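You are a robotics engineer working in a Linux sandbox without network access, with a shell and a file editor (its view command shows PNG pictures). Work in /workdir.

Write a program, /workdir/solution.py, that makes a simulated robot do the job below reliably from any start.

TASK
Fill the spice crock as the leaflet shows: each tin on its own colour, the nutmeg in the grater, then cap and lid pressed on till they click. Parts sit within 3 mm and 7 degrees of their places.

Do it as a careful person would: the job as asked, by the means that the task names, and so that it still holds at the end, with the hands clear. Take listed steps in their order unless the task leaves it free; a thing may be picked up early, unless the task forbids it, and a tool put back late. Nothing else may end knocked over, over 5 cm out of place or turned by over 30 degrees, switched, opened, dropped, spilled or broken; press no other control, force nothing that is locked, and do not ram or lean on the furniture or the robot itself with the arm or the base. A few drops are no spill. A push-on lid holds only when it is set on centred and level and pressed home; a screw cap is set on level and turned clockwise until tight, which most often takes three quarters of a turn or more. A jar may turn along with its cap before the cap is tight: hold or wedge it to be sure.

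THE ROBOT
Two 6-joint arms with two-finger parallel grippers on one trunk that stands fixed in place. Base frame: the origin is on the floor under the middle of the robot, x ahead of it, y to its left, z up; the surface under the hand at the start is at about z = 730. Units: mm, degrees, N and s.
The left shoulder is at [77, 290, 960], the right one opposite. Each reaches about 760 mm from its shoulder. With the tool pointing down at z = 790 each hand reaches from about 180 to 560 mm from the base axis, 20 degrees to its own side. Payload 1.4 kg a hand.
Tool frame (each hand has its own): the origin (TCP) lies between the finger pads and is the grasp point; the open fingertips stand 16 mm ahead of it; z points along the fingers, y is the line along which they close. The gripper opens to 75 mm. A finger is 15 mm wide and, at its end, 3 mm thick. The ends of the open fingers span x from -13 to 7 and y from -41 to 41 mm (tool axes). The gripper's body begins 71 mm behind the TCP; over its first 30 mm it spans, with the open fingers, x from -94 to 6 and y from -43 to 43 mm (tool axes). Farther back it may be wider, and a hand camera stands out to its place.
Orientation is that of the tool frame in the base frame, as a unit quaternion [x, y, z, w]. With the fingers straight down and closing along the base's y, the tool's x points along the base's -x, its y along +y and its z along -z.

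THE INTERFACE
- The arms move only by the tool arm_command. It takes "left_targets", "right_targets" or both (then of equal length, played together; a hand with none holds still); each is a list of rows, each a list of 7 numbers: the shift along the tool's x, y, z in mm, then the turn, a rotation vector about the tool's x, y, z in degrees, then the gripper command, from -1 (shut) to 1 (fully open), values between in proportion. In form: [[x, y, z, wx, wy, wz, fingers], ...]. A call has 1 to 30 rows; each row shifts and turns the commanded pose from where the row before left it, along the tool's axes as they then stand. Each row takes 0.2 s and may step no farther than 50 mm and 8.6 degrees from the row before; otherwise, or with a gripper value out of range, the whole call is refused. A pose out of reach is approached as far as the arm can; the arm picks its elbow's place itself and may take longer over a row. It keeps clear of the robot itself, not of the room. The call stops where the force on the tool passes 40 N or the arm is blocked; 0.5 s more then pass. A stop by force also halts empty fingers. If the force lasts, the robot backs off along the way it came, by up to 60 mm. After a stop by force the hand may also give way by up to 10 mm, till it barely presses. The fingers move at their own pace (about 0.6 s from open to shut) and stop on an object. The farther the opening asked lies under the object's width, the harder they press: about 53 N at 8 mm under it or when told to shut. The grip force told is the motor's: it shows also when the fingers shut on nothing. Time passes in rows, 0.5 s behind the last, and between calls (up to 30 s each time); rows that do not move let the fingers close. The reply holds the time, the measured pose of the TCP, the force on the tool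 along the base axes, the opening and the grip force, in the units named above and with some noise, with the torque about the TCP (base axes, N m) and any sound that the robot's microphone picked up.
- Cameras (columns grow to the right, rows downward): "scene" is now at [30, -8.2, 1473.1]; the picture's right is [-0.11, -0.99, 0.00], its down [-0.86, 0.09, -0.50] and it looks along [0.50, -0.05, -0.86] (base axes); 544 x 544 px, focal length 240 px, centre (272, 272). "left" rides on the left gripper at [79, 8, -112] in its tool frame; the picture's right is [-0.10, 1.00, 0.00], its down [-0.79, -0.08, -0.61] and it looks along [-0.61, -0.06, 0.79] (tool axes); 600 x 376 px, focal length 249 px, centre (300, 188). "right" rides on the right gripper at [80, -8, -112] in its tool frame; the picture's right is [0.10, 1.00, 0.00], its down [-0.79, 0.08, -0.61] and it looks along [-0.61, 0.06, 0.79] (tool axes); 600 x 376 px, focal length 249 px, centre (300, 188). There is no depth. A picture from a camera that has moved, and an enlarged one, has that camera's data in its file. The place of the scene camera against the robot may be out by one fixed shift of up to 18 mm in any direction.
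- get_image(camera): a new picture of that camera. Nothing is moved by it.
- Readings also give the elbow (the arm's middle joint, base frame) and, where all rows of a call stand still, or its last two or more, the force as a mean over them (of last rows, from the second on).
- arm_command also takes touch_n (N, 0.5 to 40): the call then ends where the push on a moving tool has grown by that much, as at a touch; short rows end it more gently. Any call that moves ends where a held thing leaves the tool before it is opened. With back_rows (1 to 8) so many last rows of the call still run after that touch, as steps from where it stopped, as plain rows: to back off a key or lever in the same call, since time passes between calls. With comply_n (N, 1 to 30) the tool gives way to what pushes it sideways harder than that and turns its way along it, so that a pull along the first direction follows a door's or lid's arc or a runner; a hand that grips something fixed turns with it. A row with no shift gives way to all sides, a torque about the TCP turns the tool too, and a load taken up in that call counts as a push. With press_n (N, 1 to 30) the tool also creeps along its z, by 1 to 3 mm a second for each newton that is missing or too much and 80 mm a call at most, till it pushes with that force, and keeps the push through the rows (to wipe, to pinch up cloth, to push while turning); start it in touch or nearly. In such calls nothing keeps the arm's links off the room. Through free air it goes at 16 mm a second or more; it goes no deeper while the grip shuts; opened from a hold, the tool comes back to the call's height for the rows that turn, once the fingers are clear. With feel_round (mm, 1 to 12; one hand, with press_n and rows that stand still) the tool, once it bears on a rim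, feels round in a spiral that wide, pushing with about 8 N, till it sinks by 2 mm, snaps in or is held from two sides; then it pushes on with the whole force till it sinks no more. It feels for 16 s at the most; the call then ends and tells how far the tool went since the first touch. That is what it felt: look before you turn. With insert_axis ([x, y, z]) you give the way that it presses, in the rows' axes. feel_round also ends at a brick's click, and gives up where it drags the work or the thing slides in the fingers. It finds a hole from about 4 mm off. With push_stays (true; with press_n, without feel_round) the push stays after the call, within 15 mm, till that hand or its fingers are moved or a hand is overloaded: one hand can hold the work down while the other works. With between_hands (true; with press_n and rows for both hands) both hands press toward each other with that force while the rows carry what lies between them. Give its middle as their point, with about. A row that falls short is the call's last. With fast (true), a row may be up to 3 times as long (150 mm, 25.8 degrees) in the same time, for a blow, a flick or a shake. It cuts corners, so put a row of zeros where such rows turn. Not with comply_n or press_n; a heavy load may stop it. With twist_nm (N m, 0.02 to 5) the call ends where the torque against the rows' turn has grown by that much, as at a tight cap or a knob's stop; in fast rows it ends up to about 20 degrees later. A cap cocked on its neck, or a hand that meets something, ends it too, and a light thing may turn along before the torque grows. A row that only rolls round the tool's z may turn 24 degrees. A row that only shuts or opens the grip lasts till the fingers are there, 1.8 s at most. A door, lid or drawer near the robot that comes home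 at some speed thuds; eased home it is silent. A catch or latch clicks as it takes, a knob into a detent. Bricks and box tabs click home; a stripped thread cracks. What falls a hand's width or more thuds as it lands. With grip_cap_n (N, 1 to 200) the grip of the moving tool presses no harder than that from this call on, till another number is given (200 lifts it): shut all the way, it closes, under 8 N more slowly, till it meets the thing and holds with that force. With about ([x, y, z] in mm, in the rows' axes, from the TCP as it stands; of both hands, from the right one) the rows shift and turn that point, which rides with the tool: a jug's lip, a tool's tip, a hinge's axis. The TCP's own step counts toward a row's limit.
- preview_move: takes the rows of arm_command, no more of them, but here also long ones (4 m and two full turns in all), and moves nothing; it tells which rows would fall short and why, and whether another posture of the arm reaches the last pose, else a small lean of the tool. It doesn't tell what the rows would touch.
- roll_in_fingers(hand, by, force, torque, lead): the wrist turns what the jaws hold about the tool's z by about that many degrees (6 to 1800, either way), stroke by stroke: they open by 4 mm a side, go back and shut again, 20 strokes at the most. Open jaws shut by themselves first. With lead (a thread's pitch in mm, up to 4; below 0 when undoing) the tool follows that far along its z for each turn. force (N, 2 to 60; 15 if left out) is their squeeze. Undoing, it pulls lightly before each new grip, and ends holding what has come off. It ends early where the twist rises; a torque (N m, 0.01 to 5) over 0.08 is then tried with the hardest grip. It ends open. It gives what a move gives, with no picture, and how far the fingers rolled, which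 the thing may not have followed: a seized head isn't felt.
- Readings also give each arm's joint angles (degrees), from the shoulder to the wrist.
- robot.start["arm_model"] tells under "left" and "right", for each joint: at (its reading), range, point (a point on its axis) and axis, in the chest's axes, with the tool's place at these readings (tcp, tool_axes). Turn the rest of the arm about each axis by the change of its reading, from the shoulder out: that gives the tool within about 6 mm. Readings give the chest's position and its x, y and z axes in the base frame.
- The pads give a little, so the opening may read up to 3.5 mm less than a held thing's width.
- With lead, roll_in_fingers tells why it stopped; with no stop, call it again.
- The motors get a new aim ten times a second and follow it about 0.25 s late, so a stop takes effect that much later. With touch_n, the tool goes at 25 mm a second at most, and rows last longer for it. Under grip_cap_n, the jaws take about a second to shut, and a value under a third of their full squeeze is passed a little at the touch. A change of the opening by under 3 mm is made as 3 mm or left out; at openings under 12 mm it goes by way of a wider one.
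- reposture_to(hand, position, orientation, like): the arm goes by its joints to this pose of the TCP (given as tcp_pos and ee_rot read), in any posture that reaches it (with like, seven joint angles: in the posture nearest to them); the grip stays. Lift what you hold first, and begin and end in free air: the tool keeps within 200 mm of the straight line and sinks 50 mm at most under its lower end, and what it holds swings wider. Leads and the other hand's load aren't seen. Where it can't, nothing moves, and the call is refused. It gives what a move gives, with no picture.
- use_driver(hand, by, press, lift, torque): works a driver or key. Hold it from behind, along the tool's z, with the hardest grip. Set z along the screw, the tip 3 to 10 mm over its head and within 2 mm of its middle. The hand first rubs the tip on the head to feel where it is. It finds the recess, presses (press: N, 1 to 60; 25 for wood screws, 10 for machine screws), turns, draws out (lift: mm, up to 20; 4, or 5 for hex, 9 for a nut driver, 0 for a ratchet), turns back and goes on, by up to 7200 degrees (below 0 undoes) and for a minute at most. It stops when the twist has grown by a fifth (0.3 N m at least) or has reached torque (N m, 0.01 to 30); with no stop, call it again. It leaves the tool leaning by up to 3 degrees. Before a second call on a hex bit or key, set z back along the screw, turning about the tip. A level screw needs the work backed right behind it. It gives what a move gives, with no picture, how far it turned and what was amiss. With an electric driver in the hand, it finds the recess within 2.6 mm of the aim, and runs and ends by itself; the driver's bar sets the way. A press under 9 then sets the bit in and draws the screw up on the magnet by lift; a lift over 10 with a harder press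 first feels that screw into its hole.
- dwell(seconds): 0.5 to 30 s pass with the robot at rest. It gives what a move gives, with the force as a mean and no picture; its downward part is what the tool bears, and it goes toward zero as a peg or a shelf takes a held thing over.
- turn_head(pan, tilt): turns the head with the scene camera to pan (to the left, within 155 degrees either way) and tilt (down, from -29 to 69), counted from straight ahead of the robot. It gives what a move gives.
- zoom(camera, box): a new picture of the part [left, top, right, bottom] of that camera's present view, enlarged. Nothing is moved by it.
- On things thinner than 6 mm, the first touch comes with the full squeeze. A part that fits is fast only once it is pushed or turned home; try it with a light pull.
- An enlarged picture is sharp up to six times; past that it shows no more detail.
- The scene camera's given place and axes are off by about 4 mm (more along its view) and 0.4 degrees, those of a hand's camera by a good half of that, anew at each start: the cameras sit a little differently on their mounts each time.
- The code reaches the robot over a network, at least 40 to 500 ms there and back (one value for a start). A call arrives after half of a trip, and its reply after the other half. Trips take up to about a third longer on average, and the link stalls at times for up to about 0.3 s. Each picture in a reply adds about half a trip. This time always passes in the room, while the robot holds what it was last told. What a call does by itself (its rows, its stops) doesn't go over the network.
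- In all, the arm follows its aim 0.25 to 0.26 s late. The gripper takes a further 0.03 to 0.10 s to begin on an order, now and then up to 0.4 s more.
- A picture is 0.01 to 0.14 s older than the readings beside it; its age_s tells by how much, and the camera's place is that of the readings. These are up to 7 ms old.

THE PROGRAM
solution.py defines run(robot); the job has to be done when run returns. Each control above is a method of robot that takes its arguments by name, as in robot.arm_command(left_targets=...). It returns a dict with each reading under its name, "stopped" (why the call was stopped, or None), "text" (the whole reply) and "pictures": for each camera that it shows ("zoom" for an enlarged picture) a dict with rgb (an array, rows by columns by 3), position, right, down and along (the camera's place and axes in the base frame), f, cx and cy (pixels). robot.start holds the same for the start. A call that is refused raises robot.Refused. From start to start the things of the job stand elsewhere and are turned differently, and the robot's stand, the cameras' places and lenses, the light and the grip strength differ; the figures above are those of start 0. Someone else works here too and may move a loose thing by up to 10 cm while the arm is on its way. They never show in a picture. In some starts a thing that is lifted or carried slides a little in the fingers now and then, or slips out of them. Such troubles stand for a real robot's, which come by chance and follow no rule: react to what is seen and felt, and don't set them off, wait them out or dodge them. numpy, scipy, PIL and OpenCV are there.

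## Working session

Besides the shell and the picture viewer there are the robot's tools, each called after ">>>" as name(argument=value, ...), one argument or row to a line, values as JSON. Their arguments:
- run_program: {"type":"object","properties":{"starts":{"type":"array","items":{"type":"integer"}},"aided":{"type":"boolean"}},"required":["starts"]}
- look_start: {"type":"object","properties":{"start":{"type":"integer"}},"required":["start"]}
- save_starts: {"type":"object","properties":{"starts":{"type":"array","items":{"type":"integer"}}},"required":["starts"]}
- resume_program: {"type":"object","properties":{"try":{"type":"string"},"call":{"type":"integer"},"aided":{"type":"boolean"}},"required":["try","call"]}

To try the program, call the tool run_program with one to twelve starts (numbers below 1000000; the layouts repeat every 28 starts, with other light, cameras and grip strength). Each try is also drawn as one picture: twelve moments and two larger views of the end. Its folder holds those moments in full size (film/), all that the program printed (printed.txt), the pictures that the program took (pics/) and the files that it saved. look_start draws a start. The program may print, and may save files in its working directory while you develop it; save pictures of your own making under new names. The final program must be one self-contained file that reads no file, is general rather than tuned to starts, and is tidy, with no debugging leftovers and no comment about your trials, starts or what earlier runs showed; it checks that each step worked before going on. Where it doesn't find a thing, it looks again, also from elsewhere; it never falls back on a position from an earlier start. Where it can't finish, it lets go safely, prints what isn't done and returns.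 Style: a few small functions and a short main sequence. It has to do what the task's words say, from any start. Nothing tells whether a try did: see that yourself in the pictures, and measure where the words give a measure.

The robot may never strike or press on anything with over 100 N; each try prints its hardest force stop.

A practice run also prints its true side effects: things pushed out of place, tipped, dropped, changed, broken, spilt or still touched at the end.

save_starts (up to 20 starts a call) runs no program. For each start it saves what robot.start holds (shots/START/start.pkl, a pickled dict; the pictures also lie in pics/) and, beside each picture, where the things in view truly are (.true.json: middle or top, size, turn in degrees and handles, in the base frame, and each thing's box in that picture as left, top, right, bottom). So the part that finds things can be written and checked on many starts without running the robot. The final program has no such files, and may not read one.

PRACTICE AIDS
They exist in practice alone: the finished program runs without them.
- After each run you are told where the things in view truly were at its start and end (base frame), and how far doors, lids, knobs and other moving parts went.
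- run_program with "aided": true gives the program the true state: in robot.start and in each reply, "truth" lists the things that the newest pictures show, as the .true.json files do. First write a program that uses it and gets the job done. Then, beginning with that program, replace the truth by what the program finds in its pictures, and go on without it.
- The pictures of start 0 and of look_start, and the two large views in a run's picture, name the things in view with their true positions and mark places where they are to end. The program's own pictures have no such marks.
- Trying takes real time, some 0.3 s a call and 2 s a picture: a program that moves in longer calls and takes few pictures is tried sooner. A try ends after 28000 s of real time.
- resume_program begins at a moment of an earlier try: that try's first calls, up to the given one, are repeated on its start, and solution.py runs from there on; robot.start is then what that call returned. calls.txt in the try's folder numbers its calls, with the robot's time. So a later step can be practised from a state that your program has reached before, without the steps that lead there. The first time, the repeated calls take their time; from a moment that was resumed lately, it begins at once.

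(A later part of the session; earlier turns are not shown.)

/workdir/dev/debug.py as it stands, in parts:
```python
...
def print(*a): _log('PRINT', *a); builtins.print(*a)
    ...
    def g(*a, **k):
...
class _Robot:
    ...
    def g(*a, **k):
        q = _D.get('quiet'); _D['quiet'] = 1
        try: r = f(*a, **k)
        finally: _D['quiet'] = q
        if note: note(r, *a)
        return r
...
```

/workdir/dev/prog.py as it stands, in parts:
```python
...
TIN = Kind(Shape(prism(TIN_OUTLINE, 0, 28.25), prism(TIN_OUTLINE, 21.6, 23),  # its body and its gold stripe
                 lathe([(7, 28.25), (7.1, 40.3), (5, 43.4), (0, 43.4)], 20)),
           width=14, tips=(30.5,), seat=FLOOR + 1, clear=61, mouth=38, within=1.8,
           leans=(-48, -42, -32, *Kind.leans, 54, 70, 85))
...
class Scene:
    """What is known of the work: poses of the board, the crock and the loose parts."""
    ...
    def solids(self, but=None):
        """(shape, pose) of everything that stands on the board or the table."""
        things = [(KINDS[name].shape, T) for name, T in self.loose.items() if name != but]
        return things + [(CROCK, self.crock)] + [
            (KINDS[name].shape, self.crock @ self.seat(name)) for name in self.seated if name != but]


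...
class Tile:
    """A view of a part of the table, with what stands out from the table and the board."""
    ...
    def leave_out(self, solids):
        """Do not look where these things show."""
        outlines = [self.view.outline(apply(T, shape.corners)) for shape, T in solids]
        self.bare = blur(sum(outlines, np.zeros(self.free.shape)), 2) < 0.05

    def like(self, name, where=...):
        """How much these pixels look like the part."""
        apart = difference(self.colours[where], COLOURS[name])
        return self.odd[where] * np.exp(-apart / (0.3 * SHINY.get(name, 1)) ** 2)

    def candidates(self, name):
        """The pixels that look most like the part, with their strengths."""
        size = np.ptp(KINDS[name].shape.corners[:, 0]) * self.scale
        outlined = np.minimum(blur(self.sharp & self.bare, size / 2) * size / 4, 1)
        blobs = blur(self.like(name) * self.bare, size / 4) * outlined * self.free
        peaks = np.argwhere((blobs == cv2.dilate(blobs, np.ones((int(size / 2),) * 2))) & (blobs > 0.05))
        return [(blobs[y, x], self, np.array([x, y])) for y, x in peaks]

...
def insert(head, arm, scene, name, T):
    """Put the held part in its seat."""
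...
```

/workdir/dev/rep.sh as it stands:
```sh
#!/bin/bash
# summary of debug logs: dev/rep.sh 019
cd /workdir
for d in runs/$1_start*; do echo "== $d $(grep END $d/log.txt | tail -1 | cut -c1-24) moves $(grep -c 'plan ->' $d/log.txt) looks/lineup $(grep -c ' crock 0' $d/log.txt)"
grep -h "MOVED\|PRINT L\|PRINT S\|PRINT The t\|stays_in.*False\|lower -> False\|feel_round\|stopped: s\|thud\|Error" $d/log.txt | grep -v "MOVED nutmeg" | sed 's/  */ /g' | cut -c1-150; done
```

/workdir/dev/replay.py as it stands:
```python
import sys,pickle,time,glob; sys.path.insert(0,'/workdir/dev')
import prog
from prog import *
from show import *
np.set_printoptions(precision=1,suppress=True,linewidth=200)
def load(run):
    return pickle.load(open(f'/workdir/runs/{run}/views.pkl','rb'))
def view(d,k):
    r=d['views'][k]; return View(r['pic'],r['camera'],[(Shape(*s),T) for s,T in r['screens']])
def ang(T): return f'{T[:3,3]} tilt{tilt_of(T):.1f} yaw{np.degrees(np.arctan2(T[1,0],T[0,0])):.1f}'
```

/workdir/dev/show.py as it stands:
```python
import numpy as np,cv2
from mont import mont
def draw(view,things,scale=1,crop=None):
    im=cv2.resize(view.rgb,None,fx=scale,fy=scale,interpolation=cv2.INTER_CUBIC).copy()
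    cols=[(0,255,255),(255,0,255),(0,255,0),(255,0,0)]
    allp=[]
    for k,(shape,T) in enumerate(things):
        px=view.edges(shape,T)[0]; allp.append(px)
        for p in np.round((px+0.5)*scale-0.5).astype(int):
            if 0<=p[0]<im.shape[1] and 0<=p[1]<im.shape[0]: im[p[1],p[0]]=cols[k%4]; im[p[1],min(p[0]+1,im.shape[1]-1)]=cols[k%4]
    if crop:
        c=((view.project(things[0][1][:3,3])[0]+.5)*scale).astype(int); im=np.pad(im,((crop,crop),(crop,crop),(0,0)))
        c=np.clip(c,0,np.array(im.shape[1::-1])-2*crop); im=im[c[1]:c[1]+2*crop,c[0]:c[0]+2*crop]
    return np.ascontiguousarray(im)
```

>>> run_program(
  starts=[60,61,62,63,64,65,66,67,68,69,71,82],
  aided=true,
)

```text
start 60: the program ran to its end; ended at 939 s after 436 calls; force stops 0; side effects: none; picture: runs/022_start60/film.png
truly, at the start (base frame, mm): round spice crock middle [523.0, 40.0, 759.0], turned -90.0 degrees; paprika wedge tin middle [370.0, -255.0, 752.0], turned 19.0 degrees; ginger wedge tin middle [577.0, -295.0, 764.0], turned -150.0 degrees; bay wedge tin middle [479.0, -301.0, 764.0], turned 150.0 degrees; turmeric wedge tin middle [578.0, -119.0, 764.0], turned 170.0 degrees; sumac wedge tin middle [431.0, -424.0, 764.0], turned -27.0 degrees; mace wedge tin middle [576.0, -213.0, 764.0], turned 135.0 degrees; juniper wedge tin middle [612.0, -419.0, 764.0], turned 20.0 degrees; cloves wedge tin middle [374.0, -148.0, 752.0], turned 23.0 degrees; nutmeg grater middle [426.0, 453.0, 763.0], turned -62.0 degrees; whole nutmeg middle [615.0, 493.0, 752.0], turned 31.0 degrees; spice crock lid middle [482.0, 269.0, 775.0], turned 13.0 degrees; grey work board middle [527.0, 40.0, 738.0], turned -90.0 degrees
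truly, at the end (base frame, mm): round spice crock middle [524.0, 40.0, 759.0], turned -90.0 degrees; paprika wedge tin middle [524.0, -12.0, 772.0], turned -91.0 degrees; ginger wedge tin middle [561.0, 4.0, 772.0], turned -45.0 degrees; bay wedge tin middle [578.0, 39.0, 772.0], turned -1.0 degrees; turmeric wedge tin middle [563.0, 78.0, 772.0], turned 44.0 degrees; sumac wedge tin middle [525.0, 94.0, 772.0], turned 89.0 degrees; mace wedge tin middle [487.0, 79.0, 772.0], turned 135.0 degrees; juniper wedge tin middle [470.0, 42.0, 772.0], turned 180.0 degrees; cloves wedge tin middle [487.0, 3.0, 772.0], turned -135.0 degrees; nutmeg grater middle [525.0, 40.0, 771.0], turned -98.0 degrees; whole nutmeg middle [523.0, 42.0, 764.0], turned 1.0 degrees; spice crock lid middle [524.0, 40.0, 803.0], turned -50.0 degrees
Looking again: the sumac is not in the fingers.
The crock is filled and closed.

start 61: the program ran to its end; ended at 1249 s after 549 calls; force stops 0; side effects: none; picture: runs/022_start61/film.png
truly, at the start (base frame, mm): round spice crock middle [523.0, -60.0, 759.0], turned -90.0 degrees; paprika wedge tin middle [468.0, -284.0, 764.0], turned -115.0 degrees; ginger wedge tin middle [577.0, -395.0, 764.0], turned -150.0 degrees; bay wedge tin middle [372.0, -381.0, 752.0], turned -172.0 degrees; turmeric wedge tin middle [578.0, -219.0, 764.0], turned 170.0 degrees; sumac wedge tin middle [473.0, -529.0, 764.0], turned 10.0 degrees; mace wedge tin middle [576.0, -313.0, 764.0], turned 135.0 degrees; juniper wedge tin middle [575.0, -543.0, 761.0], turned -101.0 degrees; cloves wedge tin middle [360.0, -275.0, 752.0], turned 29.0 degrees; nutmeg grater middle [673.0, 376.0, 745.0], turned 85.0 degrees; whole nutmeg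 middle [499.0, 325.0, 752.0], turned 22.0 degrees; grater cap middle [443.0, 361.0, 749.0], turned -139.0 degrees; spice crock lid middle [558.0, 180.0, 775.0], turned 5.0 degrees; grey work board middle [527.0, -60.0, 738.0], turned -90.0 degrees
truly, at the end (base frame, mm): round spice crock middle [522.0, -55.0, 759.0], turned -91.0 degrees; paprika wedge tin middle [521.0, -107.0, 772.0], turned -90.0 degrees; ginger wedge tin middle [557.0, -91.0, 772.0], turned -46.0 degrees; bay wedge tin middle [575.0, -54.0, 772.0], turned -1.0 degrees; turmeric wedge tin middle [560.0, -16.0, 772.0], turned 45.0 degrees; mace wedge tin middle [485.0, -17.0, 772.0], turned 134.0 degrees; juniper wedge tin middle [469.0, -54.0, 772.0], turned 179.0 degrees; cloves wedge tin middle [483.0, -92.0, 772.0], turned -135.0 degrees; whole nutmeg middle [524.0, -55.0, 764.0], turned -24.0 degrees; grater cap middle [522.0, -55.0, 789.0], turned -178.0 degrees; spice crock lid middle [522.0, -55.0, 803.0], turned 15.0 degrees
Looking again: no grasp takes the cloves to its seat.
Looking again: no grasp takes the cloves to its seat.
Looking again: no grasp takes the cloves to its seat.
Looking again: the lid has moved in the fingers.
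The crock is filled and closed.

start 62: the program ran to its end; ended at 932 s after 417 calls; force stops 0; side effects: none; picture: runs/022_start62/film.png
truly, at the start (base frame, mm): round spice crock middle [455.0, 0.0, 759.0], turned -87.0 degrees; paprika wedge tin middle [424.0, -250.0, 764.0], turned -177.0 degrees; ginger wedge tin middle [525.0, -332.0, 764.0], turned -147.0 degrees; bay wedge tin middle [336.0, -261.0, 756.0], turned 77.0 degrees; turmeric wedge tin middle [518.0, -157.0, 764.0], turned 173.0 degrees; sumac wedge tin middle [408.0, -456.0, 764.0], turned -23.0 degrees; mace wedge tin middle [520.0, -250.0, 764.0], turned 138.0 degrees; juniper wedge tin middle [516.0, -458.0, 764.0], turned -99.0 degrees; cloves wedge tin middle [382.0, -159.0, 764.0], turned -104.0 degrees; nutmeg grater middle [356.0, 513.0, 746.0], turned -175.0 degrees; whole nutmeg middle [523.0, 451.0, 752.0], turned 56.0 degrees; grater cap middle [470.0, 436.0, 749.0], turned 31.0 degrees; spice crock lid middle [449.0, 222.0, 775.0], turned -87.0 degrees; grey work board middle [459.0, 0.0, 738.0], turned -87.0 degrees
truly, at the end (base frame, mm): round spice crock middle [464.0, -5.0, 759.0], turned -87.0 degrees; paprika wedge tin middle [467.0, -57.0, 772.0], turned -87.0 degrees; ginger wedge tin middle [503.0, -39.0, 772.0], turned -42.0 degrees; turmeric wedge tin middle [500.0, 35.0, 772.0], turned 48.0 degrees; mace wedge tin middle [424.0, 32.0, 772.0], turned 138.0 degrees; cloves wedge tin middle [429.0, -43.0, 772.0], turned -132.0 degrees; nutmeg grater middle [465.0, -5.0, 771.0], turned 86.0 degrees; whole nutmeg middle [462.0, -3.0, 764.0], turned 13.0 degrees; grater cap middle [465.0, -5.0, 789.0], turned -20.0 degrees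; spice crock lid middle [464.0, -5.0, 803.0], turned -121.0 degrees
Looking again: the left arm falls short.
Looking again: the left arm falls short.
Looking again: the grater is not where it was.
The crock is filled and closed.

start 63: the program ran to its end; ended at 849 s after 399 calls; force stops 0; side effects: none; picture: runs/022_start63/film.png
truly, at the start (base frame, mm): round spice crock middle [473.0, 40.0, 759.0], turned -90.0 degrees; paprika wedge tin middle [415.0, -275.0, 764.0], turned 172.0 degrees; ginger wedge tin middle [527.0, -295.0, 764.0], turned -150.0 degrees; bay wedge tin middle [324.0, -235.0, 752.0], turned -83.0 degrees; turmeric wedge tin middle [528.0, -119.0, 764.0], turned 170.0 degrees; sumac wedge tin middle [410.0, -427.0, 764.0], turned 15.0 degrees; mace wedge tin middle [526.0, -213.0, 764.0], turned 135.0 degrees; juniper wedge tin middle [502.0, -428.0, 764.0], turned 69.0 degrees; cloves wedge tin middle [348.0, -144.0, 759.0], turned -28.0 degrees; nutmeg grater middle [394.0, 465.0, 763.0], turned -122.0 degrees; whole nutmeg middle [582.0, 452.0, 752.0], turned 30.0 degrees; grater cap middle [514.0, 519.0, 745.0], turned 53.0 degrees; spice crock lid middle [477.0, 262.0, 775.0], turned -90.0 degrees; grey work board middle [477.0, 40.0, 738.0], turned -90.0 degrees
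truly, at the end (base frame, mm): round spice crock middle [473.0, 40.0, 759.0], turned -90.0 degrees; paprika wedge tin middle [473.0, -12.0, 772.0], turned -90.0 degrees; ginger wedge tin middle [512.0, 3.0, 772.0], turned -45.0 degrees; bay wedge tin middle [527.0, 39.0, 772.0], turned 0.0 degrees; turmeric wedge tin middle [512.0, 77.0, 772.0], turned 45.0 degrees; mace wedge tin middle [436.0, 79.0, 772.0], turned 135.0 degrees; juniper wedge tin middle [419.0, 40.0, 772.0], turned -179.0 degrees; cloves wedge tin middle [437.0, 4.0, 772.0], turned -135.0 degrees; nutmeg grater middle [474.0, 40.0, 771.0], turned -143.0 degrees; whole nutmeg middle [474.0, 42.0, 764.0], turned -40.0 degrees; grater cap middle [474.0, 40.0, 789.0], turned -59.0 degrees; spice crock lid middle [473.0, 40.0, 803.0], turned -119.0 degrees
Looking again: stopped in row 6 (right hand): the held thing left the tool; the commanded pose is now the measured one.
The crock is filled and closed.

start 64: the program ran to its end; ended at 866 s after 378 calls; force stops 0; side effects: none; picture: runs/022_start64/film.png
truly, at the start (base frame, mm): round spice crock middle [473.0, -110.0, 759.0], turned -90.0 degrees; paprika wedge tin middle [323.0, -297.0, 752.0], turned 68.0 degrees; ginger wedge tin middle [527.0, -445.0, 764.0], turned -150.0 degrees; bay wedge tin middle [429.0, -451.0, 764.0], turned 150.0 degrees; turmeric wedge tin middle [528.0, -269.0, 764.0], turned 170.0 degrees; sumac wedge tin middle [428.0, -533.0, 764.0], turned -135.0 degrees; mace wedge tin middle [526.0, -363.0, 764.0], turned 135.0 degrees; juniper wedge tin middle [528.0, -537.0, 764.0], turned -170.0 degrees; cloves wedge tin middle [331.0, -392.0, 752.0], turned 66.0 degrees; nutmeg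 grater middle [375.0, 285.0, 763.0], turned -36.0 degrees; whole nutmeg middle [495.0, 343.0, 752.0], turned 41.0 degrees; grater cap middle [512.0, 263.0, 749.0], turned 145.0 degrees; spice crock lid middle [477.0, 112.0, 775.0], turned -90.0 degrees; grey work board middle [477.0, -110.0, 738.0], turned -90.0 degrees; spice crock leaflet middle [715.0, -224.0, 863.0], turned -96.0 degrees
truly, at the end (base frame, mm): round spice crock middle [471.0, -108.0, 759.0], turned -90.0 degrees; paprika wedge tin middle [472.0, -160.0, 772.0], turned -90.0 degrees; ginger wedge tin middle [508.0, -144.0, 772.0], turned -45.0 degrees; bay wedge tin middle [525.0, -106.0, 772.0], turned 0.0 degrees; turmeric wedge tin middle [510.0, -70.0, 772.0], turned 46.0 degrees; sumac wedge tin middle [471.0, -54.0, 772.0], turned 91.0 degrees; mace wedge tin middle [433.0, -69.0, 772.0], turned 135.0 degrees; juniper wedge tin middle [418.0, -108.0, 772.0], turned -179.0 degrees; cloves wedge tin middle [433.0, -146.0, 772.0], turned -135.0 degrees; nutmeg grater middle [472.0, -107.0, 771.0], turned -58.0 degrees; whole nutmeg middle [469.0, -107.0, 764.0], turned -10.0 degrees; grater cap middle [472.0, -107.0, 789.0], turned 81.0 degrees; spice crock lid middle [471.0, -108.0, 803.0], turned -134.0 degrees
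Looking again: the paprika is not where it was.
The crock is filled and closed.

start 65: the program did not end by itself; ended at 836 s after 326 calls; force stops 0; side effects: none; picture: runs/022_start65/film.png
truly, at the start (base frame, mm): round spice crock middle [473.0, 43.0, 759.0], turned -90.0 degrees; paprika wedge tin middle [406.0, -247.0, 764.0], turned -162.0 degrees; ginger wedge tin middle [524.0, -292.0, 764.0], turned -150.0 degrees; bay wedge tin middle [316.0, -299.0, 752.0], turned 82.0 degrees; turmeric wedge tin middle [516.0, -100.0, 764.0], turned 98.0 degrees; sumac wedge tin middle [403.0, -398.0, 764.0], turned -118.0 degrees; mace wedge tin middle [523.0, -210.0, 764.0], turned 135.0 degrees; juniper wedge tin middle [523.0, -450.0, 759.0], turned 104.0 degrees; cloves wedge tin middle [330.0, -107.0, 752.0], turned -139.0 degrees; nutmeg grater middle [381.0, 399.0, 763.0], turned -37.0 degrees; grater cap middle [474.0, 521.0, 746.0], turned -118.0 degrees; spice crock lid middle [376.0, 258.0, 775.0], turned -4.0 degrees; grey work board middle [477.0, 43.0, 738.0], turned -90.0 degrees
truly, at the end (base frame, mm): round spice crock middle [473.0, 43.0, 759.0], turned -90.0 degrees; paprika wedge tin middle [473.0, -9.0, 772.0], turned -90.0 degrees; ginger wedge tin middle [512.0, 5.0, 772.0], turned -45.0 degrees; bay wedge tin middle [527.0, 43.0, 772.0], turned -1.0 degrees; turmeric wedge tin middle [512.0, 81.0, 772.0], turned 44.0 degrees; sumac wedge tin middle [403.0, -398.0, 764.0], turned -118.0 degrees; mace wedge tin middle [436.0, 82.0, 772.0], turned 134.0 degrees; juniper wedge tin middle [420.0, 44.0, 772.0], turned 179.0 degrees; cloves wedge tin middle [436.0, 6.0, 772.0], turned -135.0 degrees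; nutmeg grater middle [474.0, 43.0, 771.0], turned -64.0 degrees; grater cap middle [474.0, 43.0, 789.0], turned 135.0 degrees; spice crock lid middle [376.0, 258.0, 775.0], turned -4.0 degrees
Looking again: the turmeric is not where it was.

start 66: the program ran to its end; ended at 887 s after 388 calls; force stops 0; side effects: none; picture: runs/022_start66/film.png
truly, at the start (base frame, mm): round spice crock middle [472.0, -1.0, 759.0], turned -90.0 degrees; paprika wedge tin middle [371.0, -345.0, 764.0], turned -65.0 degrees; ginger wedge tin middle [528.0, -336.0, 764.0], turned -150.0 degrees; bay wedge tin middle [320.0, -225.0, 752.0], turned 97.0 degrees; turmeric wedge tin middle [528.0, -160.0, 764.0], turned 170.0 degrees; sumac wedge tin middle [388.0, -447.0, 764.0], turned -40.0 degrees; mace wedge tin middle [526.0, -254.0, 764.0], turned 135.0 degrees; juniper wedge tin middle [529.0, -428.0, 764.0], turned -170.0 degrees; cloves wedge tin middle [436.0, -179.0, 764.0], turned -4.0 degrees; nutmeg grater middle [503.0, 432.0, 763.0], turned 18.0 degrees; whole nutmeg middle [379.0, 420.0, 752.0], turned 170.0 degrees; grater cap middle [427.0, 474.0, 747.0], turned 6.0 degrees; spice crock lid middle [475.0, 221.0, 775.0], turned -90.0 degrees; grey work board middle [476.0, -1.0, 738.0], turned -90.0 degrees; spice crock leaflet middle [725.0, 66.0, 863.0], turned -89.0 degrees
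truly, at the end (base frame, mm): round spice crock middle [473.0, -1.0, 759.0], turned -90.0 degrees; ginger wedge tin middle [510.0, -38.0, 772.0], turned -45.0 degrees; bay wedge tin middle [526.0, 0.0, 772.0], turned 0.0 degrees; turmeric wedge tin middle [511.0, 37.0, 772.0], turned 45.0 degrees; mace wedge tin middle [434.0, 37.0, 772.0], turned 136.0 degrees; juniper wedge tin middle [419.0, -2.0, 772.0], turned -179.0 degrees; cloves wedge tin middle [434.0, -39.0, 772.0], turned -135.0 degrees; nutmeg grater middle [474.0, -1.0, 771.0], turned -39.0 degrees; whole nutmeg middle [472.0, -1.0, 764.0], turned 127.0 degrees; grater cap middle [474.0, -1.0, 789.0], turned -102.0 degrees; spice crock lid middle [473.0, -1.0, 803.0], turned -147.0 degrees
Looking again: the sumac is not in the fingers.
The crock is filled and closed.

start 67: the program ran to its end; ended at 930 s after 434 calls; force stops 0; side effects: none; picture: runs/022_start67/film.png
truly, at the start (base frame, mm): round spice crock middle [473.0, 40.0, 759.0], turned -90.0 degrees; paprika wedge tin middle [410.0, -167.0, 764.0], turned -107.0 degrees; ginger wedge tin middle [599.0, -307.0, 760.0], turned 94.0 degrees; bay wedge tin middle [429.0, -301.0, 764.0], turned 150.0 degrees; turmeric wedge tin middle [528.0, -119.0, 764.0], turned 170.0 degrees; sumac wedge tin middle [406.0, -422.0, 764.0], turned 71.0 degrees; mace wedge tin middle [526.0, -213.0, 764.0], turned 135.0 degrees; juniper wedge tin middle [552.0, -392.0, 764.0], turned 132.0 degrees; cloves wedge tin middle [321.0, -234.0, 752.0], turned 70.0 degrees; nutmeg grater middle [400.0, 464.0, 763.0], turned 133.0 degrees; whole nutmeg middle [554.0, 506.0, 752.0], turned -152.0 degrees; grater cap middle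 [464.0, 516.0, 746.0], turned 109.0 degrees; spice crock lid middle [479.0, 309.0, 775.0], turned 93.0 degrees
truly, at the end (base frame, mm): round spice crock middle [474.0, 41.0, 759.0], turned -90.0 degrees; turmeric wedge tin middle [512.0, 78.0, 772.0], turned 45.0 degrees; nutmeg grater middle [474.0, 40.0, 771.0], turned 76.0 degrees; whole nutmeg middle [474.0, 41.0, 764.0], turned 134.0 degrees; grater cap middle [474.0, 40.0, 789.0], turned -35.0 degrees; spice crock lid middle [474.0, 41.0, 803.0], turned 95.0 degrees
Looking again: the ginger is not where it was.
The crock is filled and closed.

start 68: the program ran to its end; ended at 901 s after 337 calls; force stops 0; side effects: none; picture: runs/022_start68/film.png
truly, at the start (base frame, mm): round spice crock middle [473.0, 40.0, 759.0], turned -90.0 degrees; paprika wedge tin middle [430.0, -208.0, 764.0], turned -180.0 degrees; ginger wedge tin middle [548.0, -327.0, 764.0], turned -92.0 degrees; bay wedge tin middle [429.0, -301.0, 764.0], turned 150.0 degrees; turmeric wedge tin middle [528.0, -119.0, 764.0], turned 170.0 degrees; sumac wedge tin middle [442.0, -453.0, 759.0], turned 64.0 degrees; mace wedge tin middle [562.0, -224.0, 764.0], turned -177.0 degrees; juniper wedge tin middle [568.0, -417.0, 764.0], turned 115.0 degrees; cloves wedge tin middle [331.0, -209.0, 752.0], turned 117.0 degrees; nutmeg grater middle [452.0, 547.0, 746.0], turned -6.0 degrees; whole nutmeg middle [456.0, 496.0, 752.0], turned 9.0 degrees; grater cap middle [512.0, 428.0, 749.0], turned -2.0 degrees; spice crock lid middle [414.0, 260.0, 775.0], turned -9.0 degrees; grey work board middle [477.0, 40.0, 738.0], turned -90.0 degrees
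truly, at the end (base frame, mm): round spice crock middle [473.0, 40.0, 759.0], turned -90.0 degrees; paprika wedge tin middle [430.0, -208.0, 764.0], turned 180.0 degrees; ginger wedge tin middle [548.0, -327.0, 764.0], turned -93.0 degrees; bay wedge tin middle [429.0, -301.0, 764.0], turned 150.0 degrees; turmeric wedge tin middle [259.0, 9.0, 752.0], turned -67.0 degrees; sumac wedge tin middle [442.0, -453.0, 759.0], turned 64.0 degrees; mace wedge tin middle [562.0, -224.0, 764.0], turned -177.0 degrees; juniper wedge tin middle [568.0, -417.0, 764.0], turned 115.0 degrees; cloves wedge tin middle [331.0, -209.0, 752.0], turned 117.0 degrees; nutmeg grater middle [474.0, 41.0, 771.0], turned -83.0 degrees; whole nutmeg middle [474.0, 43.0, 764.0], turned -56.0 degrees; grater cap middle [474.0, 41.0, 789.0], turned -78.0 degrees; spice crock lid middle [414.0, 260.0, 775.0], turned -9.0 degrees
Looking again: the turmeric is not where it was.
Looking again: the turmeric is not where it was.
Looking again: the turmeric is not where it was.
Looking again: the turmeric is not where it was.
Looking again: the turmeric is not where it was.
Looking again: the turmeric is not to be seen.
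Looking again: the turmeric is not to be seen.
Looking again: the turmeric is not to be seen.
Looking again: the turmeric is not to be seen.
Looking again: the turmeric is not to be seen.
Stopped: the same step fails again and again. Not in place: turmeric, bay, ginger, paprika, cloves, juniper, mace, sumac, lid.

start 69: the program ran to its end; ended at 715 s after 360 calls; force stops 0; side effects: none; picture: runs/022_start69/film.png
truly, at the start (base frame, mm): round spice crock middle [487.0, -71.0, 759.0], turned -90.0 degrees; paprika wedge tin middle [323.0, -330.0, 752.0], turned -30.0 degrees; ginger wedge tin middle [538.0, -406.0, 764.0], turned -150.0 degrees; bay wedge tin middle [440.0, -412.0, 764.0], turned 150.0 degrees; turmeric wedge tin middle [540.0, -231.0, 764.0], turned 170.0 degrees; sumac wedge tin middle [426.0, -537.0, 764.0], turned 83.0 degrees; mace wedge tin middle [538.0, -324.0, 764.0], turned 135.0 degrees; juniper wedge tin middle [574.0, -536.0, 764.0], turned 170.0 degrees; cloves wedge tin middle [416.0, -234.0, 764.0], turned -6.0 degrees; nutmeg grater middle [429.0, 299.0, 763.0], turned -90.0 degrees; whole nutmeg middle [399.0, 387.0, 752.0], turned 105.0 degrees; grater cap middle [534.0, 333.0, 749.0], turned 56.0 degrees; spice crock lid middle [493.0, 151.0, 775.0], turned -90.0 degrees; grey work board middle [491.0, -71.0, 738.0], turned -90.0 degrees
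truly, at the end (base frame, mm): round spice crock middle [487.0, -71.0, 759.0], turned -90.0 degrees; paprika wedge tin middle [487.0, -123.0, 772.0], turned -91.0 degrees; ginger wedge tin middle [525.0, -109.0, 772.0], turned -46.0 degrees; bay wedge tin middle [541.0, -71.0, 772.0], turned -1.0 degrees; turmeric wedge tin middle [525.0, -33.0, 772.0], turned 45.0 degrees; sumac wedge tin middle [487.0, -17.0, 772.0], turned 90.0 degrees; mace wedge tin middle [449.0, -33.0, 772.0], turned 134.0 degrees; juniper wedge tin middle [435.0, -71.0, 772.0], turned 179.0 degrees; cloves wedge tin middle [451.0, -107.0, 772.0], turned -135.0 degrees; nutmeg grater middle [488.0, -71.0, 771.0], turned -130.0 degrees; whole nutmeg middle [486.0, -71.0, 764.0], turned 47.0 degrees; grater cap middle [488.0, -71.0, 789.0], turned 33.0 degrees; spice crock lid middle [487.0, -71.0, 803.0], turned -129.0 degrees
The crock is filled and closed.

start 71: the program did not end by itself; ended at 673 s after 249 calls; force stops 0; side effects: none; picture: runs/022_start71/film.png
truly, at the start (base frame, mm): round spice crock middle [484.0, -6.0, 759.0], turned -90.0 degrees; paprika wedge tin middle [440.0, -254.0, 764.0], turned 180.0 degrees; ginger wedge tin middle [537.0, -341.0, 764.0], turned -150.0 degrees; bay wedge tin middle [442.0, -331.0, 764.0], turned -173.0 degrees; turmeric wedge tin middle [538.0, -166.0, 764.0], turned 170.0 degrees; sumac wedge tin middle [399.0, -437.0, 764.0], turned 138.0 degrees; mace wedge tin middle [536.0, -259.0, 764.0], turned 135.0 degrees; juniper wedge tin middle [543.0, -453.0, 764.0], turned -30.0 degrees; cloves wedge tin middle [336.0, -155.0, 748.0], turned -92.0 degrees; nutmeg grater middle [587.0, 397.0,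 763.0], turned 101.0 degrees; grater cap middle [525.0, 475.0, 744.0], turned -52.0 degrees; spice crock lid middle [449.0, 229.0, 775.0], turned 175.0 degrees; grey work board middle [488.0, -6.0, 738.0], turned -90.0 degrees; spice crock leaflet middle [720.0, -25.0, 863.0], turned -88.0 degrees
truly, at the end (base frame, mm): round spice crock middle [484.0, -6.0, 759.0], turned -90.0 degrees; paprika wedge tin middle [485.0, -58.0, 772.0], turned -90.0 degrees; ginger wedge tin middle [521.0, -43.0, 772.0], turned -45.0 degrees; bay wedge tin middle [537.0, -6.0, 772.0], turned -1.0 degrees; turmeric wedge tin middle [523.0, 31.0, 772.0], turned 45.0 degrees; sumac wedge tin middle [399.0, -437.0, 764.0], turned 138.0 degrees; mace wedge tin middle [536.0, -259.0, 764.0], turned 135.0 degrees; juniper wedge tin middle [543.0, -453.0, 764.0], turned -30.0 degrees; cloves wedge tin middle [336.0, -155.0, 748.0], turned -92.0 degrees; nutmeg grater middle [485.0, -6.0, 771.0], turned 34.0 degrees; grater cap middle [485.0, -6.0, 789.0], turned 178.0 degrees; spice crock lid middle [449.0, 229.0, 775.0], turned 175.0 degrees
Looking again: the left arm falls short.

start 82: the program ran to its end; ended at 1049 s after 439 calls; force stops 0; side effects: none; picture: runs/022_start82/film.png
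truly, at the start (base frame, mm): round spice crock middle [472.0, -12.0, 759.0], turned -90.0 degrees; paprika wedge tin middle [389.0, -328.0, 764.0], turned 81.0 degrees; ginger wedge tin middle [526.0, -346.0, 764.0], turned -150.0 degrees; bay wedge tin middle [330.0, -235.0, 752.0], turned -138.0 degrees; turmeric wedge tin middle [527.0, -171.0, 764.0], turned 170.0 degrees; sumac wedge tin middle [354.0, -469.0, 761.0], turned -112.0 degrees; mace wedge tin middle [525.0, -264.0, 764.0], turned 135.0 degrees; juniper wedge tin middle [527.0, -438.0, 764.0], turned -170.0 degrees; cloves wedge tin middle [428.0, -172.0, 764.0], turned 160.0 degrees; nutmeg grater middle [340.0, 466.0, 746.0], turned -95.0 degrees; whole nutmeg middle [436.0, 448.0, 752.0], turned 97.0 degrees; grater cap middle [543.0, 401.0, 749.0], turned -20.0 degrees; spice crock lid middle [476.0, 210.0, 775.0], turned -90.0 degrees
truly, at the end (base frame, mm): round spice crock middle [472.0, -12.0, 759.0], turned -90.0 degrees; turmeric wedge tin middle [511.0, 26.0, 772.0], turned 45.0 degrees; nutmeg grater middle [473.0, -12.0, 771.0], turned 91.0 degrees; whole nutmeg middle [474.0, -13.0, 764.0], turned 41.0 degrees; grater cap middle [473.0, -12.0, 789.0], turned -101.0 degrees; spice crock lid middle [472.0, -12.0, 803.0], turned -113.0 degrees
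Looking again: the grater is not where it was.
Looking again: the grater is not where it was.
The crock is filled and closed.
```

```bash
cd /workdir
dev/rep.sh 022 | cut -c1-130; for s in 65 71; do echo; echo == $s; tail -5 runs/022_start$s/log.txt | cut -c1-250; tail -3 runs/022_start$s/calls.txt; cat runs/022_start$s/printed.txt | tail -5; ls -la runs/022_start$s | head -12; done; free -m; df -h /workdir | tail -1
```

```text
== runs/022_start60 END 935.5 real 2020.5869 moves 16 looks/lineup 77
 CMD 374 {} stopped: stopped in row 5 (right hand): the held thing left the tool; the commanded pose is now the measured one {} F 
PRINT Looking again: the sumac is not in the fingers.
== runs/022_start61 END 1245.6 real 2839.049 moves 17 looks/lineup 93
 CMD 66 {'press_n': 6, 'feel_round': 4} stopped: stopped in row 12 (left hand): it sank and bears again, or is held from two sides
 CMD 250 {'press_n': 6, 'feel_round': 4} stopped: {'the right tool went since the first touch': [-1.1, -1.3, -2.0]} F [3.5, -3.3, 
 lower -> False ginger [ 0.5 3.8 16.6 1.9 -3. ]
 MOVED crock [524.0, -60.0, 759.0] [524.0, -57.0, 759.0] 0
 MOVED paprika [523.0, -112.0, 772.0] [523.0, -109.0, 772.0] 0
 MOVED ginger [560.0, -96.0, 772.0] [560.0, -93.0, 772.0] 0
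 MOVED bay [578.0, -59.0, 772.0] [578.0, -56.0, 772.0] 0
 CMD 311 {'press_n': 6, 'feel_round': 4} stopped: {'the right tool went since the first touch': [3.4, -4.9, -7.4]} F [1.5, 1.9, 9.
 lower -> False cloves [ 3.5 -9.5 5.9 -5.5 -1.2]
stays_in -> cloves False true r48.6 z787.0 t28
PRINT Looking again: no grasp takes the cloves to its seat.
stays_in -> cloves False true r48.6 z787.0 t28
PRINT Looking again: no grasp takes the cloves to its seat.
stays_in -> cloves False true r48.6 z787.0 t28
PRINT Looking again: no grasp takes the cloves to its seat.
 MOVED cloves [485.0, -86.0, 787.0] [486.0, -93.0, 785.0] 23
 MOVED cloves [486.0, -93.0, 785.0] [487.0, -97.0, 784.0] 19
 CMD 406 {'press_n': 6, 'feel_round': 4} stopped: stopped in row 12 (right hand): it sank and bears again, or is held from two sid
 CMD 500 {'press_n': 6, 'feel_round': 4} stopped: {'the left tool went since the first touch': [0.7, -0.3, -2.7]} F [-3.7, 3.3, 3.
 lower -> False lid [ 19.9 -12.8 -6.6 -1.4 -5.6]
 MOVED crock [524.0, -56.0, 759.0] [521.0, -54.0, 759.0] 0
 MOVED paprika [523.0, -109.0, 772.0] [521.0, -107.0, 772.0] 0
 MOVED ginger [559.0, -93.0, 772.0] [557.0, -91.0, 772.0] 0
 MOVED bay [577.0, -56.0, 772.0] [575.0, -54.0, 772.0] 0
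 MOVED turmeric [562.0, -18.0, 772.0] [560.0, -16.0, 772.0] 0
 MOVED sumac [524.0, -2.0, 772.0] [522.0, 0.0, 772.0] 0
 MOVED mace [487.0, -19.0, 772.0] [485.0, -17.0, 772.0] 0
 MOVED cloves [489.0, -96.0, 781.0] [486.0, -94.0, 781.0] 15
 MOVED grater [524.0, -57.0, 771.0] [522.0, -55.0, 771.0] 0
 MOVED cap [524.0, -57.0, 789.0] [522.0, -55.0, 789.0] 0
PRINT Looking again: the lid has moved in the fingers.
 MOVED cloves [486.0, -94.0, 780.0] [483.0, -92.0, 772.0] 0
== runs/022_start62 END 929.5 real 2043.2025 moves 17 looks/lineup 77
PRINT Looking again: the left arm falls short.
PRINT Looking again: the left arm falls short.
PRINT Looking again: the grater is not where it was.
 MOVED crock [455.0, 0.0, 759.0] [459.0, -2.0, 759.0] 0
 MOVED crock [459.0, -2.0, 759.0] [463.0, -5.0, 759.0] 0
 CMD 93 {'press_n': 6, 'feel_round': 4} stopped: stopped in row 12 (left hand): it sank and bears again, or is held from two sides
== runs/022_start63 END 845.7 real 1892.7336 moves 14 looks/lineup 74
 CMD 281 {} stopped: stopped in row 6 (right hand): the held thing left the tool; the commanded pose is now the measured one {} F 
PRINT Looking again: stopped in row 6 (right hand): the held thing left the tool; the commanded pose is now the measured one.
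== runs/022_start64 END 862.3 real 1965.2464 moves 13 looks/lineup 73
 MOVED crock [473.0, -110.0, 759.0] [471.0, -108.0, 759.0] 0
 CMD 42 {'press_n': 6, 'feel_round': 4} stopped: {'the left tool went since the first touch': [0.4, 0.9, -2.2]} F [3.3, -5.7, 3.0]
PRINT Looking again: the paprika is not where it was.
== runs/022_start65  moves 12 looks/lineup 63
PRINT Looking again: the turmeric is not where it was.
 CMD 266 {'press_n': 6, 'feel_round': 4} stopped: {'the left tool went since the first touch': [-0.2, -0.7, -0.1]} F [1.9, -1.5, 7
== runs/022_start66 END 882.5 real 1923.9701 moves 14 looks/lineup 73
 CMD 327 {} stopped: stopped in row 4 (right hand): the held thing left the tool; the commanded pose is now the measured one {} F 
PRINT Looking again: the sumac is not in the fingers.
== runs/022_start67 END 925.6 real 2037.6284 moves 16 looks/lineup 78
PRINT Looking again: the ginger is not where it was.
== runs/022_start68 END 890.4 real 1975.8061 moves 11 looks/lineup 48
PRINT Looking again: the turmeric is not where it was.
PRINT Looking again: the turmeric is not where it was.
PRINT Looking again: the turmeric is not where it was.
PRINT Looking again: the turmeric is not where it was.
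PRINT Looking again: the turmeric is not where it was.
PRINT Looking again: the turmeric is not to be seen.
PRINT Looking again: the turmeric is not to be seen.
PRINT Looking again: the turmeric is not to be seen.
PRINT Looking again: the turmeric is not to be seen.
PRINT Looking again: the turmeric is not to be seen.
PRINT Stopped: the same step fails again and again. Not in place: turmeric, bay, ginger, paprika, cloves, juniper, mace, sumac, li
== runs/022_start69 END 714.5 real 1751.4323 moves 12 looks/lineup 69
 CMD 45 {'press_n': 6, 'feel_round': 4} stopped: stopped in row 12 (left hand): it sank and bears again, or is held from two sides
== runs/022_start71  moves 9 looks/lineup 48
PRINT Looking again: the left arm falls short.
== runs/022_start82 END 1045.3 real 2205.758 moves 17 looks/lineup 78
PRINT Looking again: the grater is not where it was.
PRINT Looking again: the grater is not where it was.

== 65
v140 crock 0.55 [466.1  53.5 741.4] tilt0.3 yaw44.7 moved [-0.2  0.   0.1 -0.  -0.1  0.1]
v141 crock 0.51 [466.   53.4 741.4] tilt0.4 yaw44.9 moved [-0.2 -0.   0.1  0.  -0.1  0.1]
v141 tin 0.72 [427.1  94.2 748.6] tilt0.9 yaw133.9 moved [ 0.2  1.4  0.4 -0.2 -0.7 -1. ]
stays_in -> mace True true r53.8 z772.0 t0
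survey -> v142 
324 834.6 s zoom
325 835.2 s zoom
326 835.8 s zoom
Looking again: the turmeric is not where it was.
total 1464
drwxr-xr-x  5 agent agent    4096 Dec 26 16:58 .
drwxr-xr-x 70 agent agent    4096 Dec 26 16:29 ..
-rw-r--r--  1 agent agent    6655 Jan  1  1970 calls.txt
drwxr-xr-x  2 agent agent    4096 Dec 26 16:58 film
-rw-r--r--  1 agent agent 1364605 Jan  1  1970 film.png
drwxr-xr-x  2 agent agent    4096 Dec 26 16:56 fits
-rw-r--r--  1 agent agent   20268 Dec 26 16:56 log.txt
drwxr-xr-x  2 agent agent   12288 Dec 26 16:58 pics
-rw-r--r--  1 agent agent      49 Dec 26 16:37 printed.txt
-rw-r--r--  1 agent agent   64601 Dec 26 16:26 solution.py

== 71
  TROUBLE the left arm falls short
PRINT Looking again: the left arm falls short.
v107 crock 0.58 [491.7   2.  750. ] tilt0.5 yaw-0.1 moved [-0.1  0.1  0.   0.  -0.1  0.1]
v108 crock 0.54 [491.6   2.  749.9] tilt0.5 yaw0.2 moved [-0.  0.  0. -0. -0.  0.]
survey -> v109 cloves 0.39
247 670.9 s zoom
248 671.5 s zoom
249 672.2 s zoom
Looking again: the left arm falls short.
total 1484
drwxr-xr-x  5 agent agent    4096 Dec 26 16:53 .
drwxr-xr-x 70 agent agent    4096 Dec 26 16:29 ..
-rw-r--r--  1 agent agent    5043 Jan  1  1970 calls.txt
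drwxr-xr-x  2 agent agent    4096 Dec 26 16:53 film
-rw-r--r--  1 agent agent 1393408 Jan  1  1970 film.png
drwxr-xr-x  2 agent agent    4096 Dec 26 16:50 fits
-rw-r--r--  1 agent agent   14907 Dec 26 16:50 log.txt
drwxr-xr-x  2 agent agent   12288 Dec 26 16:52 pics
-rw-r--r--  1 agent agent      41 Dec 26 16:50 printed.txt
-rw-r--r--  1 agent agent   64601 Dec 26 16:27 solution.py
               total        used        free      shared  buff/cache   available
Mem:            3984         341        3287          13         591        3643
Swap:              0           0           0
/dev/vda        252G  8.3G   73G  11% /
```

```bash
cd /workdir; grep -n "turmeric" runs/022_start68/log.txt | head -3 | cut -c1-100; awk '/plan -> turmeric/{f=1} f' runs/022_start68/log.txt | grep -v "^v.* crock" | head -70 | cut -c1-220
```

```text
17:survey -> v12 lid 0.53 [400.8 256.5 751.6] tilt0.5 yaw-1.4 | turmeric 0.81 [ 515.8 -121.3  751.2]
113:plan -> turmeric right lean 20 pick q[ 23  39  60  38 -13  41] s446 put [300.8 -25.2 738.8] q[ 4
114:[324 #152] pick right turmeric
plan -> turmeric right lean 20 pick q[ 23  39  60  38 -13  41] s446 put [300.8 -25.2 738.8] q[ 45  58  97  49  18 -56] s342 final False
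[324 #152] pick right turmeric
  v70 tin 0.81 [ 509.3 -123.6  748.8] tilt1.2 yaw170.2 moved [-6.5 -2.2 -2.7 -0.6  2.1 -0.2]
  v71 tin 0.75 [ 508.8 -120.   748.1] tilt1.2 yaw170.5 moved [-0.5  3.6 -0.7  0.1  0.1  0.3]
  reach -> off [-1.3  0.3 -0.4  0.4 -0.1 -0.3]
  set_fingers -> w 13.3
  v72 tin 0.74 [ 512.1 -120.3  772.5] tilt1.9 yaw170.1 moved [ 2.2 -1.4  0.2 -0.6  0.2 -0.5]
[345 #161] set_down right turmeric
  v73 tin 0.72 [302.7 -25.9 765.7] tilt0.2 yaw-67.7 moved [-0.3  0.3 -0.2  0.1  0.4  0.3]
  CMD 166 {'press_n': 3} stopped:  {} F [-0.2, -0.7, 1.7] w 13.3 [314.6, -31.9, 785.3]
survey -> v76 turmeric 0.27 [296.1 -41.6 739.2] tilt1.1 yaw58.3
plan -> turmeric left lean 26 pick q[-54  59 101  70  -4  12] s328 put [501.7  76.7 758. ] q[-23  41  62  38 -22  54] s442 final True
[374 #176] pick left turmeric
  v80 tin 0.32 [305.6 -62.7 714.7] tilt3.1 yaw67.0 moved [  9.5 -21.1 -24.4   2.7   3.    8.8]
  TROUBLE the turmeric is not where it was
PRINT Looking again: the turmeric is not where it was.
survey -> v83 turmeric 0.23 [291.7 -40.4 769. ] tilt93.3 yaw130.7
survey -> v89 turmeric 0.23
plan -> turmeric right lean 85 pick q[36 39 69 25 10 28] s425 put [ 300.  -356.8  769.4] q[-33  64 114  50  11  49] s280 final False
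[429 #195] pick right turmeric
  v93 tin 0.18 [277.7 -26.2 761.7] tilt97.5 yaw171.4 moved [-13.8  14.   -7.6  -4.2   3.3  -5.1]
  TROUBLE the turmeric is not where it was
PRINT Looking again: the turmeric is not where it was.
survey -> v96 turmeric 0.16 [462.3  45.3 819.5] tilt37.1 yaw140.1
survey -> v102 turmeric 0.16
plan -> turmeric right lean -7 pick q[ 34  40  49  26  25 -63] s470 put [300.2  34.8 738.8] q[46 39 64 23  7 56] s437 final False
[484 #214] pick right turmeric
  v106 tin 0.34 [437.   53.4 789.2] tilt37.6 yaw147.5 moved [-26.6   8.2 -29.3   0.9  -2.    7.2]
  TROUBLE the turmeric is not where it was
PRINT Looking again: the turmeric is not where it was.
survey -> v109 turmeric 0.15 [481.7  35.1 803.6] tilt1.0 yaw1.0
survey -> v115 turmeric 0.14 [299.8 -32.8 769.5] tilt93.8 yaw-163.4
plan -> turmeric right lean 54 pick q[19 36 80 29 38 58] s395 put [501.7  76.7 758. ] q[ 36  40  77  89  18 -14] s404 final True
[542 #235] pick right turmeric
  v119 tin 0.13 [278.  -33.4 790.6] tilt96.9 yaw-160.5 moved [-21.8  -0.6  21.2  -1.4   5.5   4.9]
  TROUBLE the turmeric is not where it was
PRINT Looking again: the turmeric is not where it was.
survey -> v122 turmeric 0.15 [481.7  35.1 803.6] tilt1.1 yaw1.0
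survey -> v128 turmeric 0.14
plan -> turmeric left lean 26 pick q[-30  48  66  43  -9  24] s434 put [501.7  76.7 758. ] q[-28  45  71  52   9 -14] s419 final True
[594 #254] pick left turmeric
  v132 tin 0.38 [510.   44.2 767. ] tilt5.2 yaw-0.3 moved [ 28.3   9.1 -36.5  -5.8  -0.6  -1.2]
  TROUBLE the turmeric is not where it was
PRINT Looking again: the turmeric is not where it was.
survey -> v135 turmeric 0.11
survey -> v141 turmeric 0.11
TROUBLE the turmeric is not to be seen
PRINT Looking again: the turmeric is not to be seen.
survey -> v147 turmeric 0.11
survey -> v153 turmeric 0.11
TROUBLE the turmeric is not to be seen
PRINT Looking again: the turmeric is not to be seen.
survey -> v159 turmeric 0.11
survey -> v165 turmeric 0.10 | ginger 0.78 [ 534.1 -337.5  751.7] tilt1.8 yaw-91.8
TROUBLE the turmeric is not to be seen
PRINT Looking again: the turmeric is not to be seen.
survey -> v171 turmeric 0.11 | ginger 0.73 [ 541.  -333.1  752.1] tilt3.2 yaw-92.3
survey -> v177 turmeric 0.10
TROUBLE the turmeric is not to be seen
PRINT Looking again: the turmeric is not to be seen.
survey -> v183 turmeric 0.11
survey -> v189 turmeric 0.11 | ginger 0.75 [ 533.3 -337.1  751.7] tilt1.8 yaw-91.8
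TROUBLE the turmeric is not to be seen
PRINT Looking again: the turmeric is not to be seen.
PRINT Stopped: the same step fails again and again. Not in place: turmeric, bay, ginger, paprika, cloves, juniper, mace, sumac, lid.
END ['grater', 'nutmeg', 'cap']
END 890.4 real 1975.8061308860779 cpu 302.350670446
```

```bash
cd /workdir; python3 - <<'E'
import sys; sys.path.insert(0,'dev')
from replay import *
from PIL import Image
d=load('022_start68')
ims=[]
for k in (77,84):
    v=view(d,k); b,c,bays,loose,seated=d['views'][k-1]['scene']; print(d['views'][k]['truth'].get('turmeric'))
    sc=Scene(b,c,bays,loose,seated); t=Tile(v,sc); t.leave_out(sc.solids(but='turmeric'))
    ims+=[draw(v,[(TIN.shape,loose['turmeric'])]), np.dstack([t.like('turmeric')*255,t.free*100,t.sharp*255]).astype(np.uint8)]
    print(sorted([(round(float(s[0]),2),s[2].tolist()) for s in t.candidates('turmeric')])[::-1][:6])
Image.fromarray(np.vstack([np.hstack(ims[:2]),np.hstack(ims[2:])])).save('/tmp/g.png')
E
```

```text
{'name': 'turmeric wedge tin', 'centre': [312.0, -28.0, 752.0], 'size': [63.0, 60.0, 45.0], 'yaw': -69.0, 'tilt': 0, 'foot_top_z': [730.0, 775.0]}
[]
{'name': 'turmeric wedge tin', 'centre': [312.0, -28.0, 752.0], 'size': [63.0, 60.0, 45.0], 'yaw': -69.0, 'tilt': 0, 'foot_top_z': [730.0, 775.0]}
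[]
```

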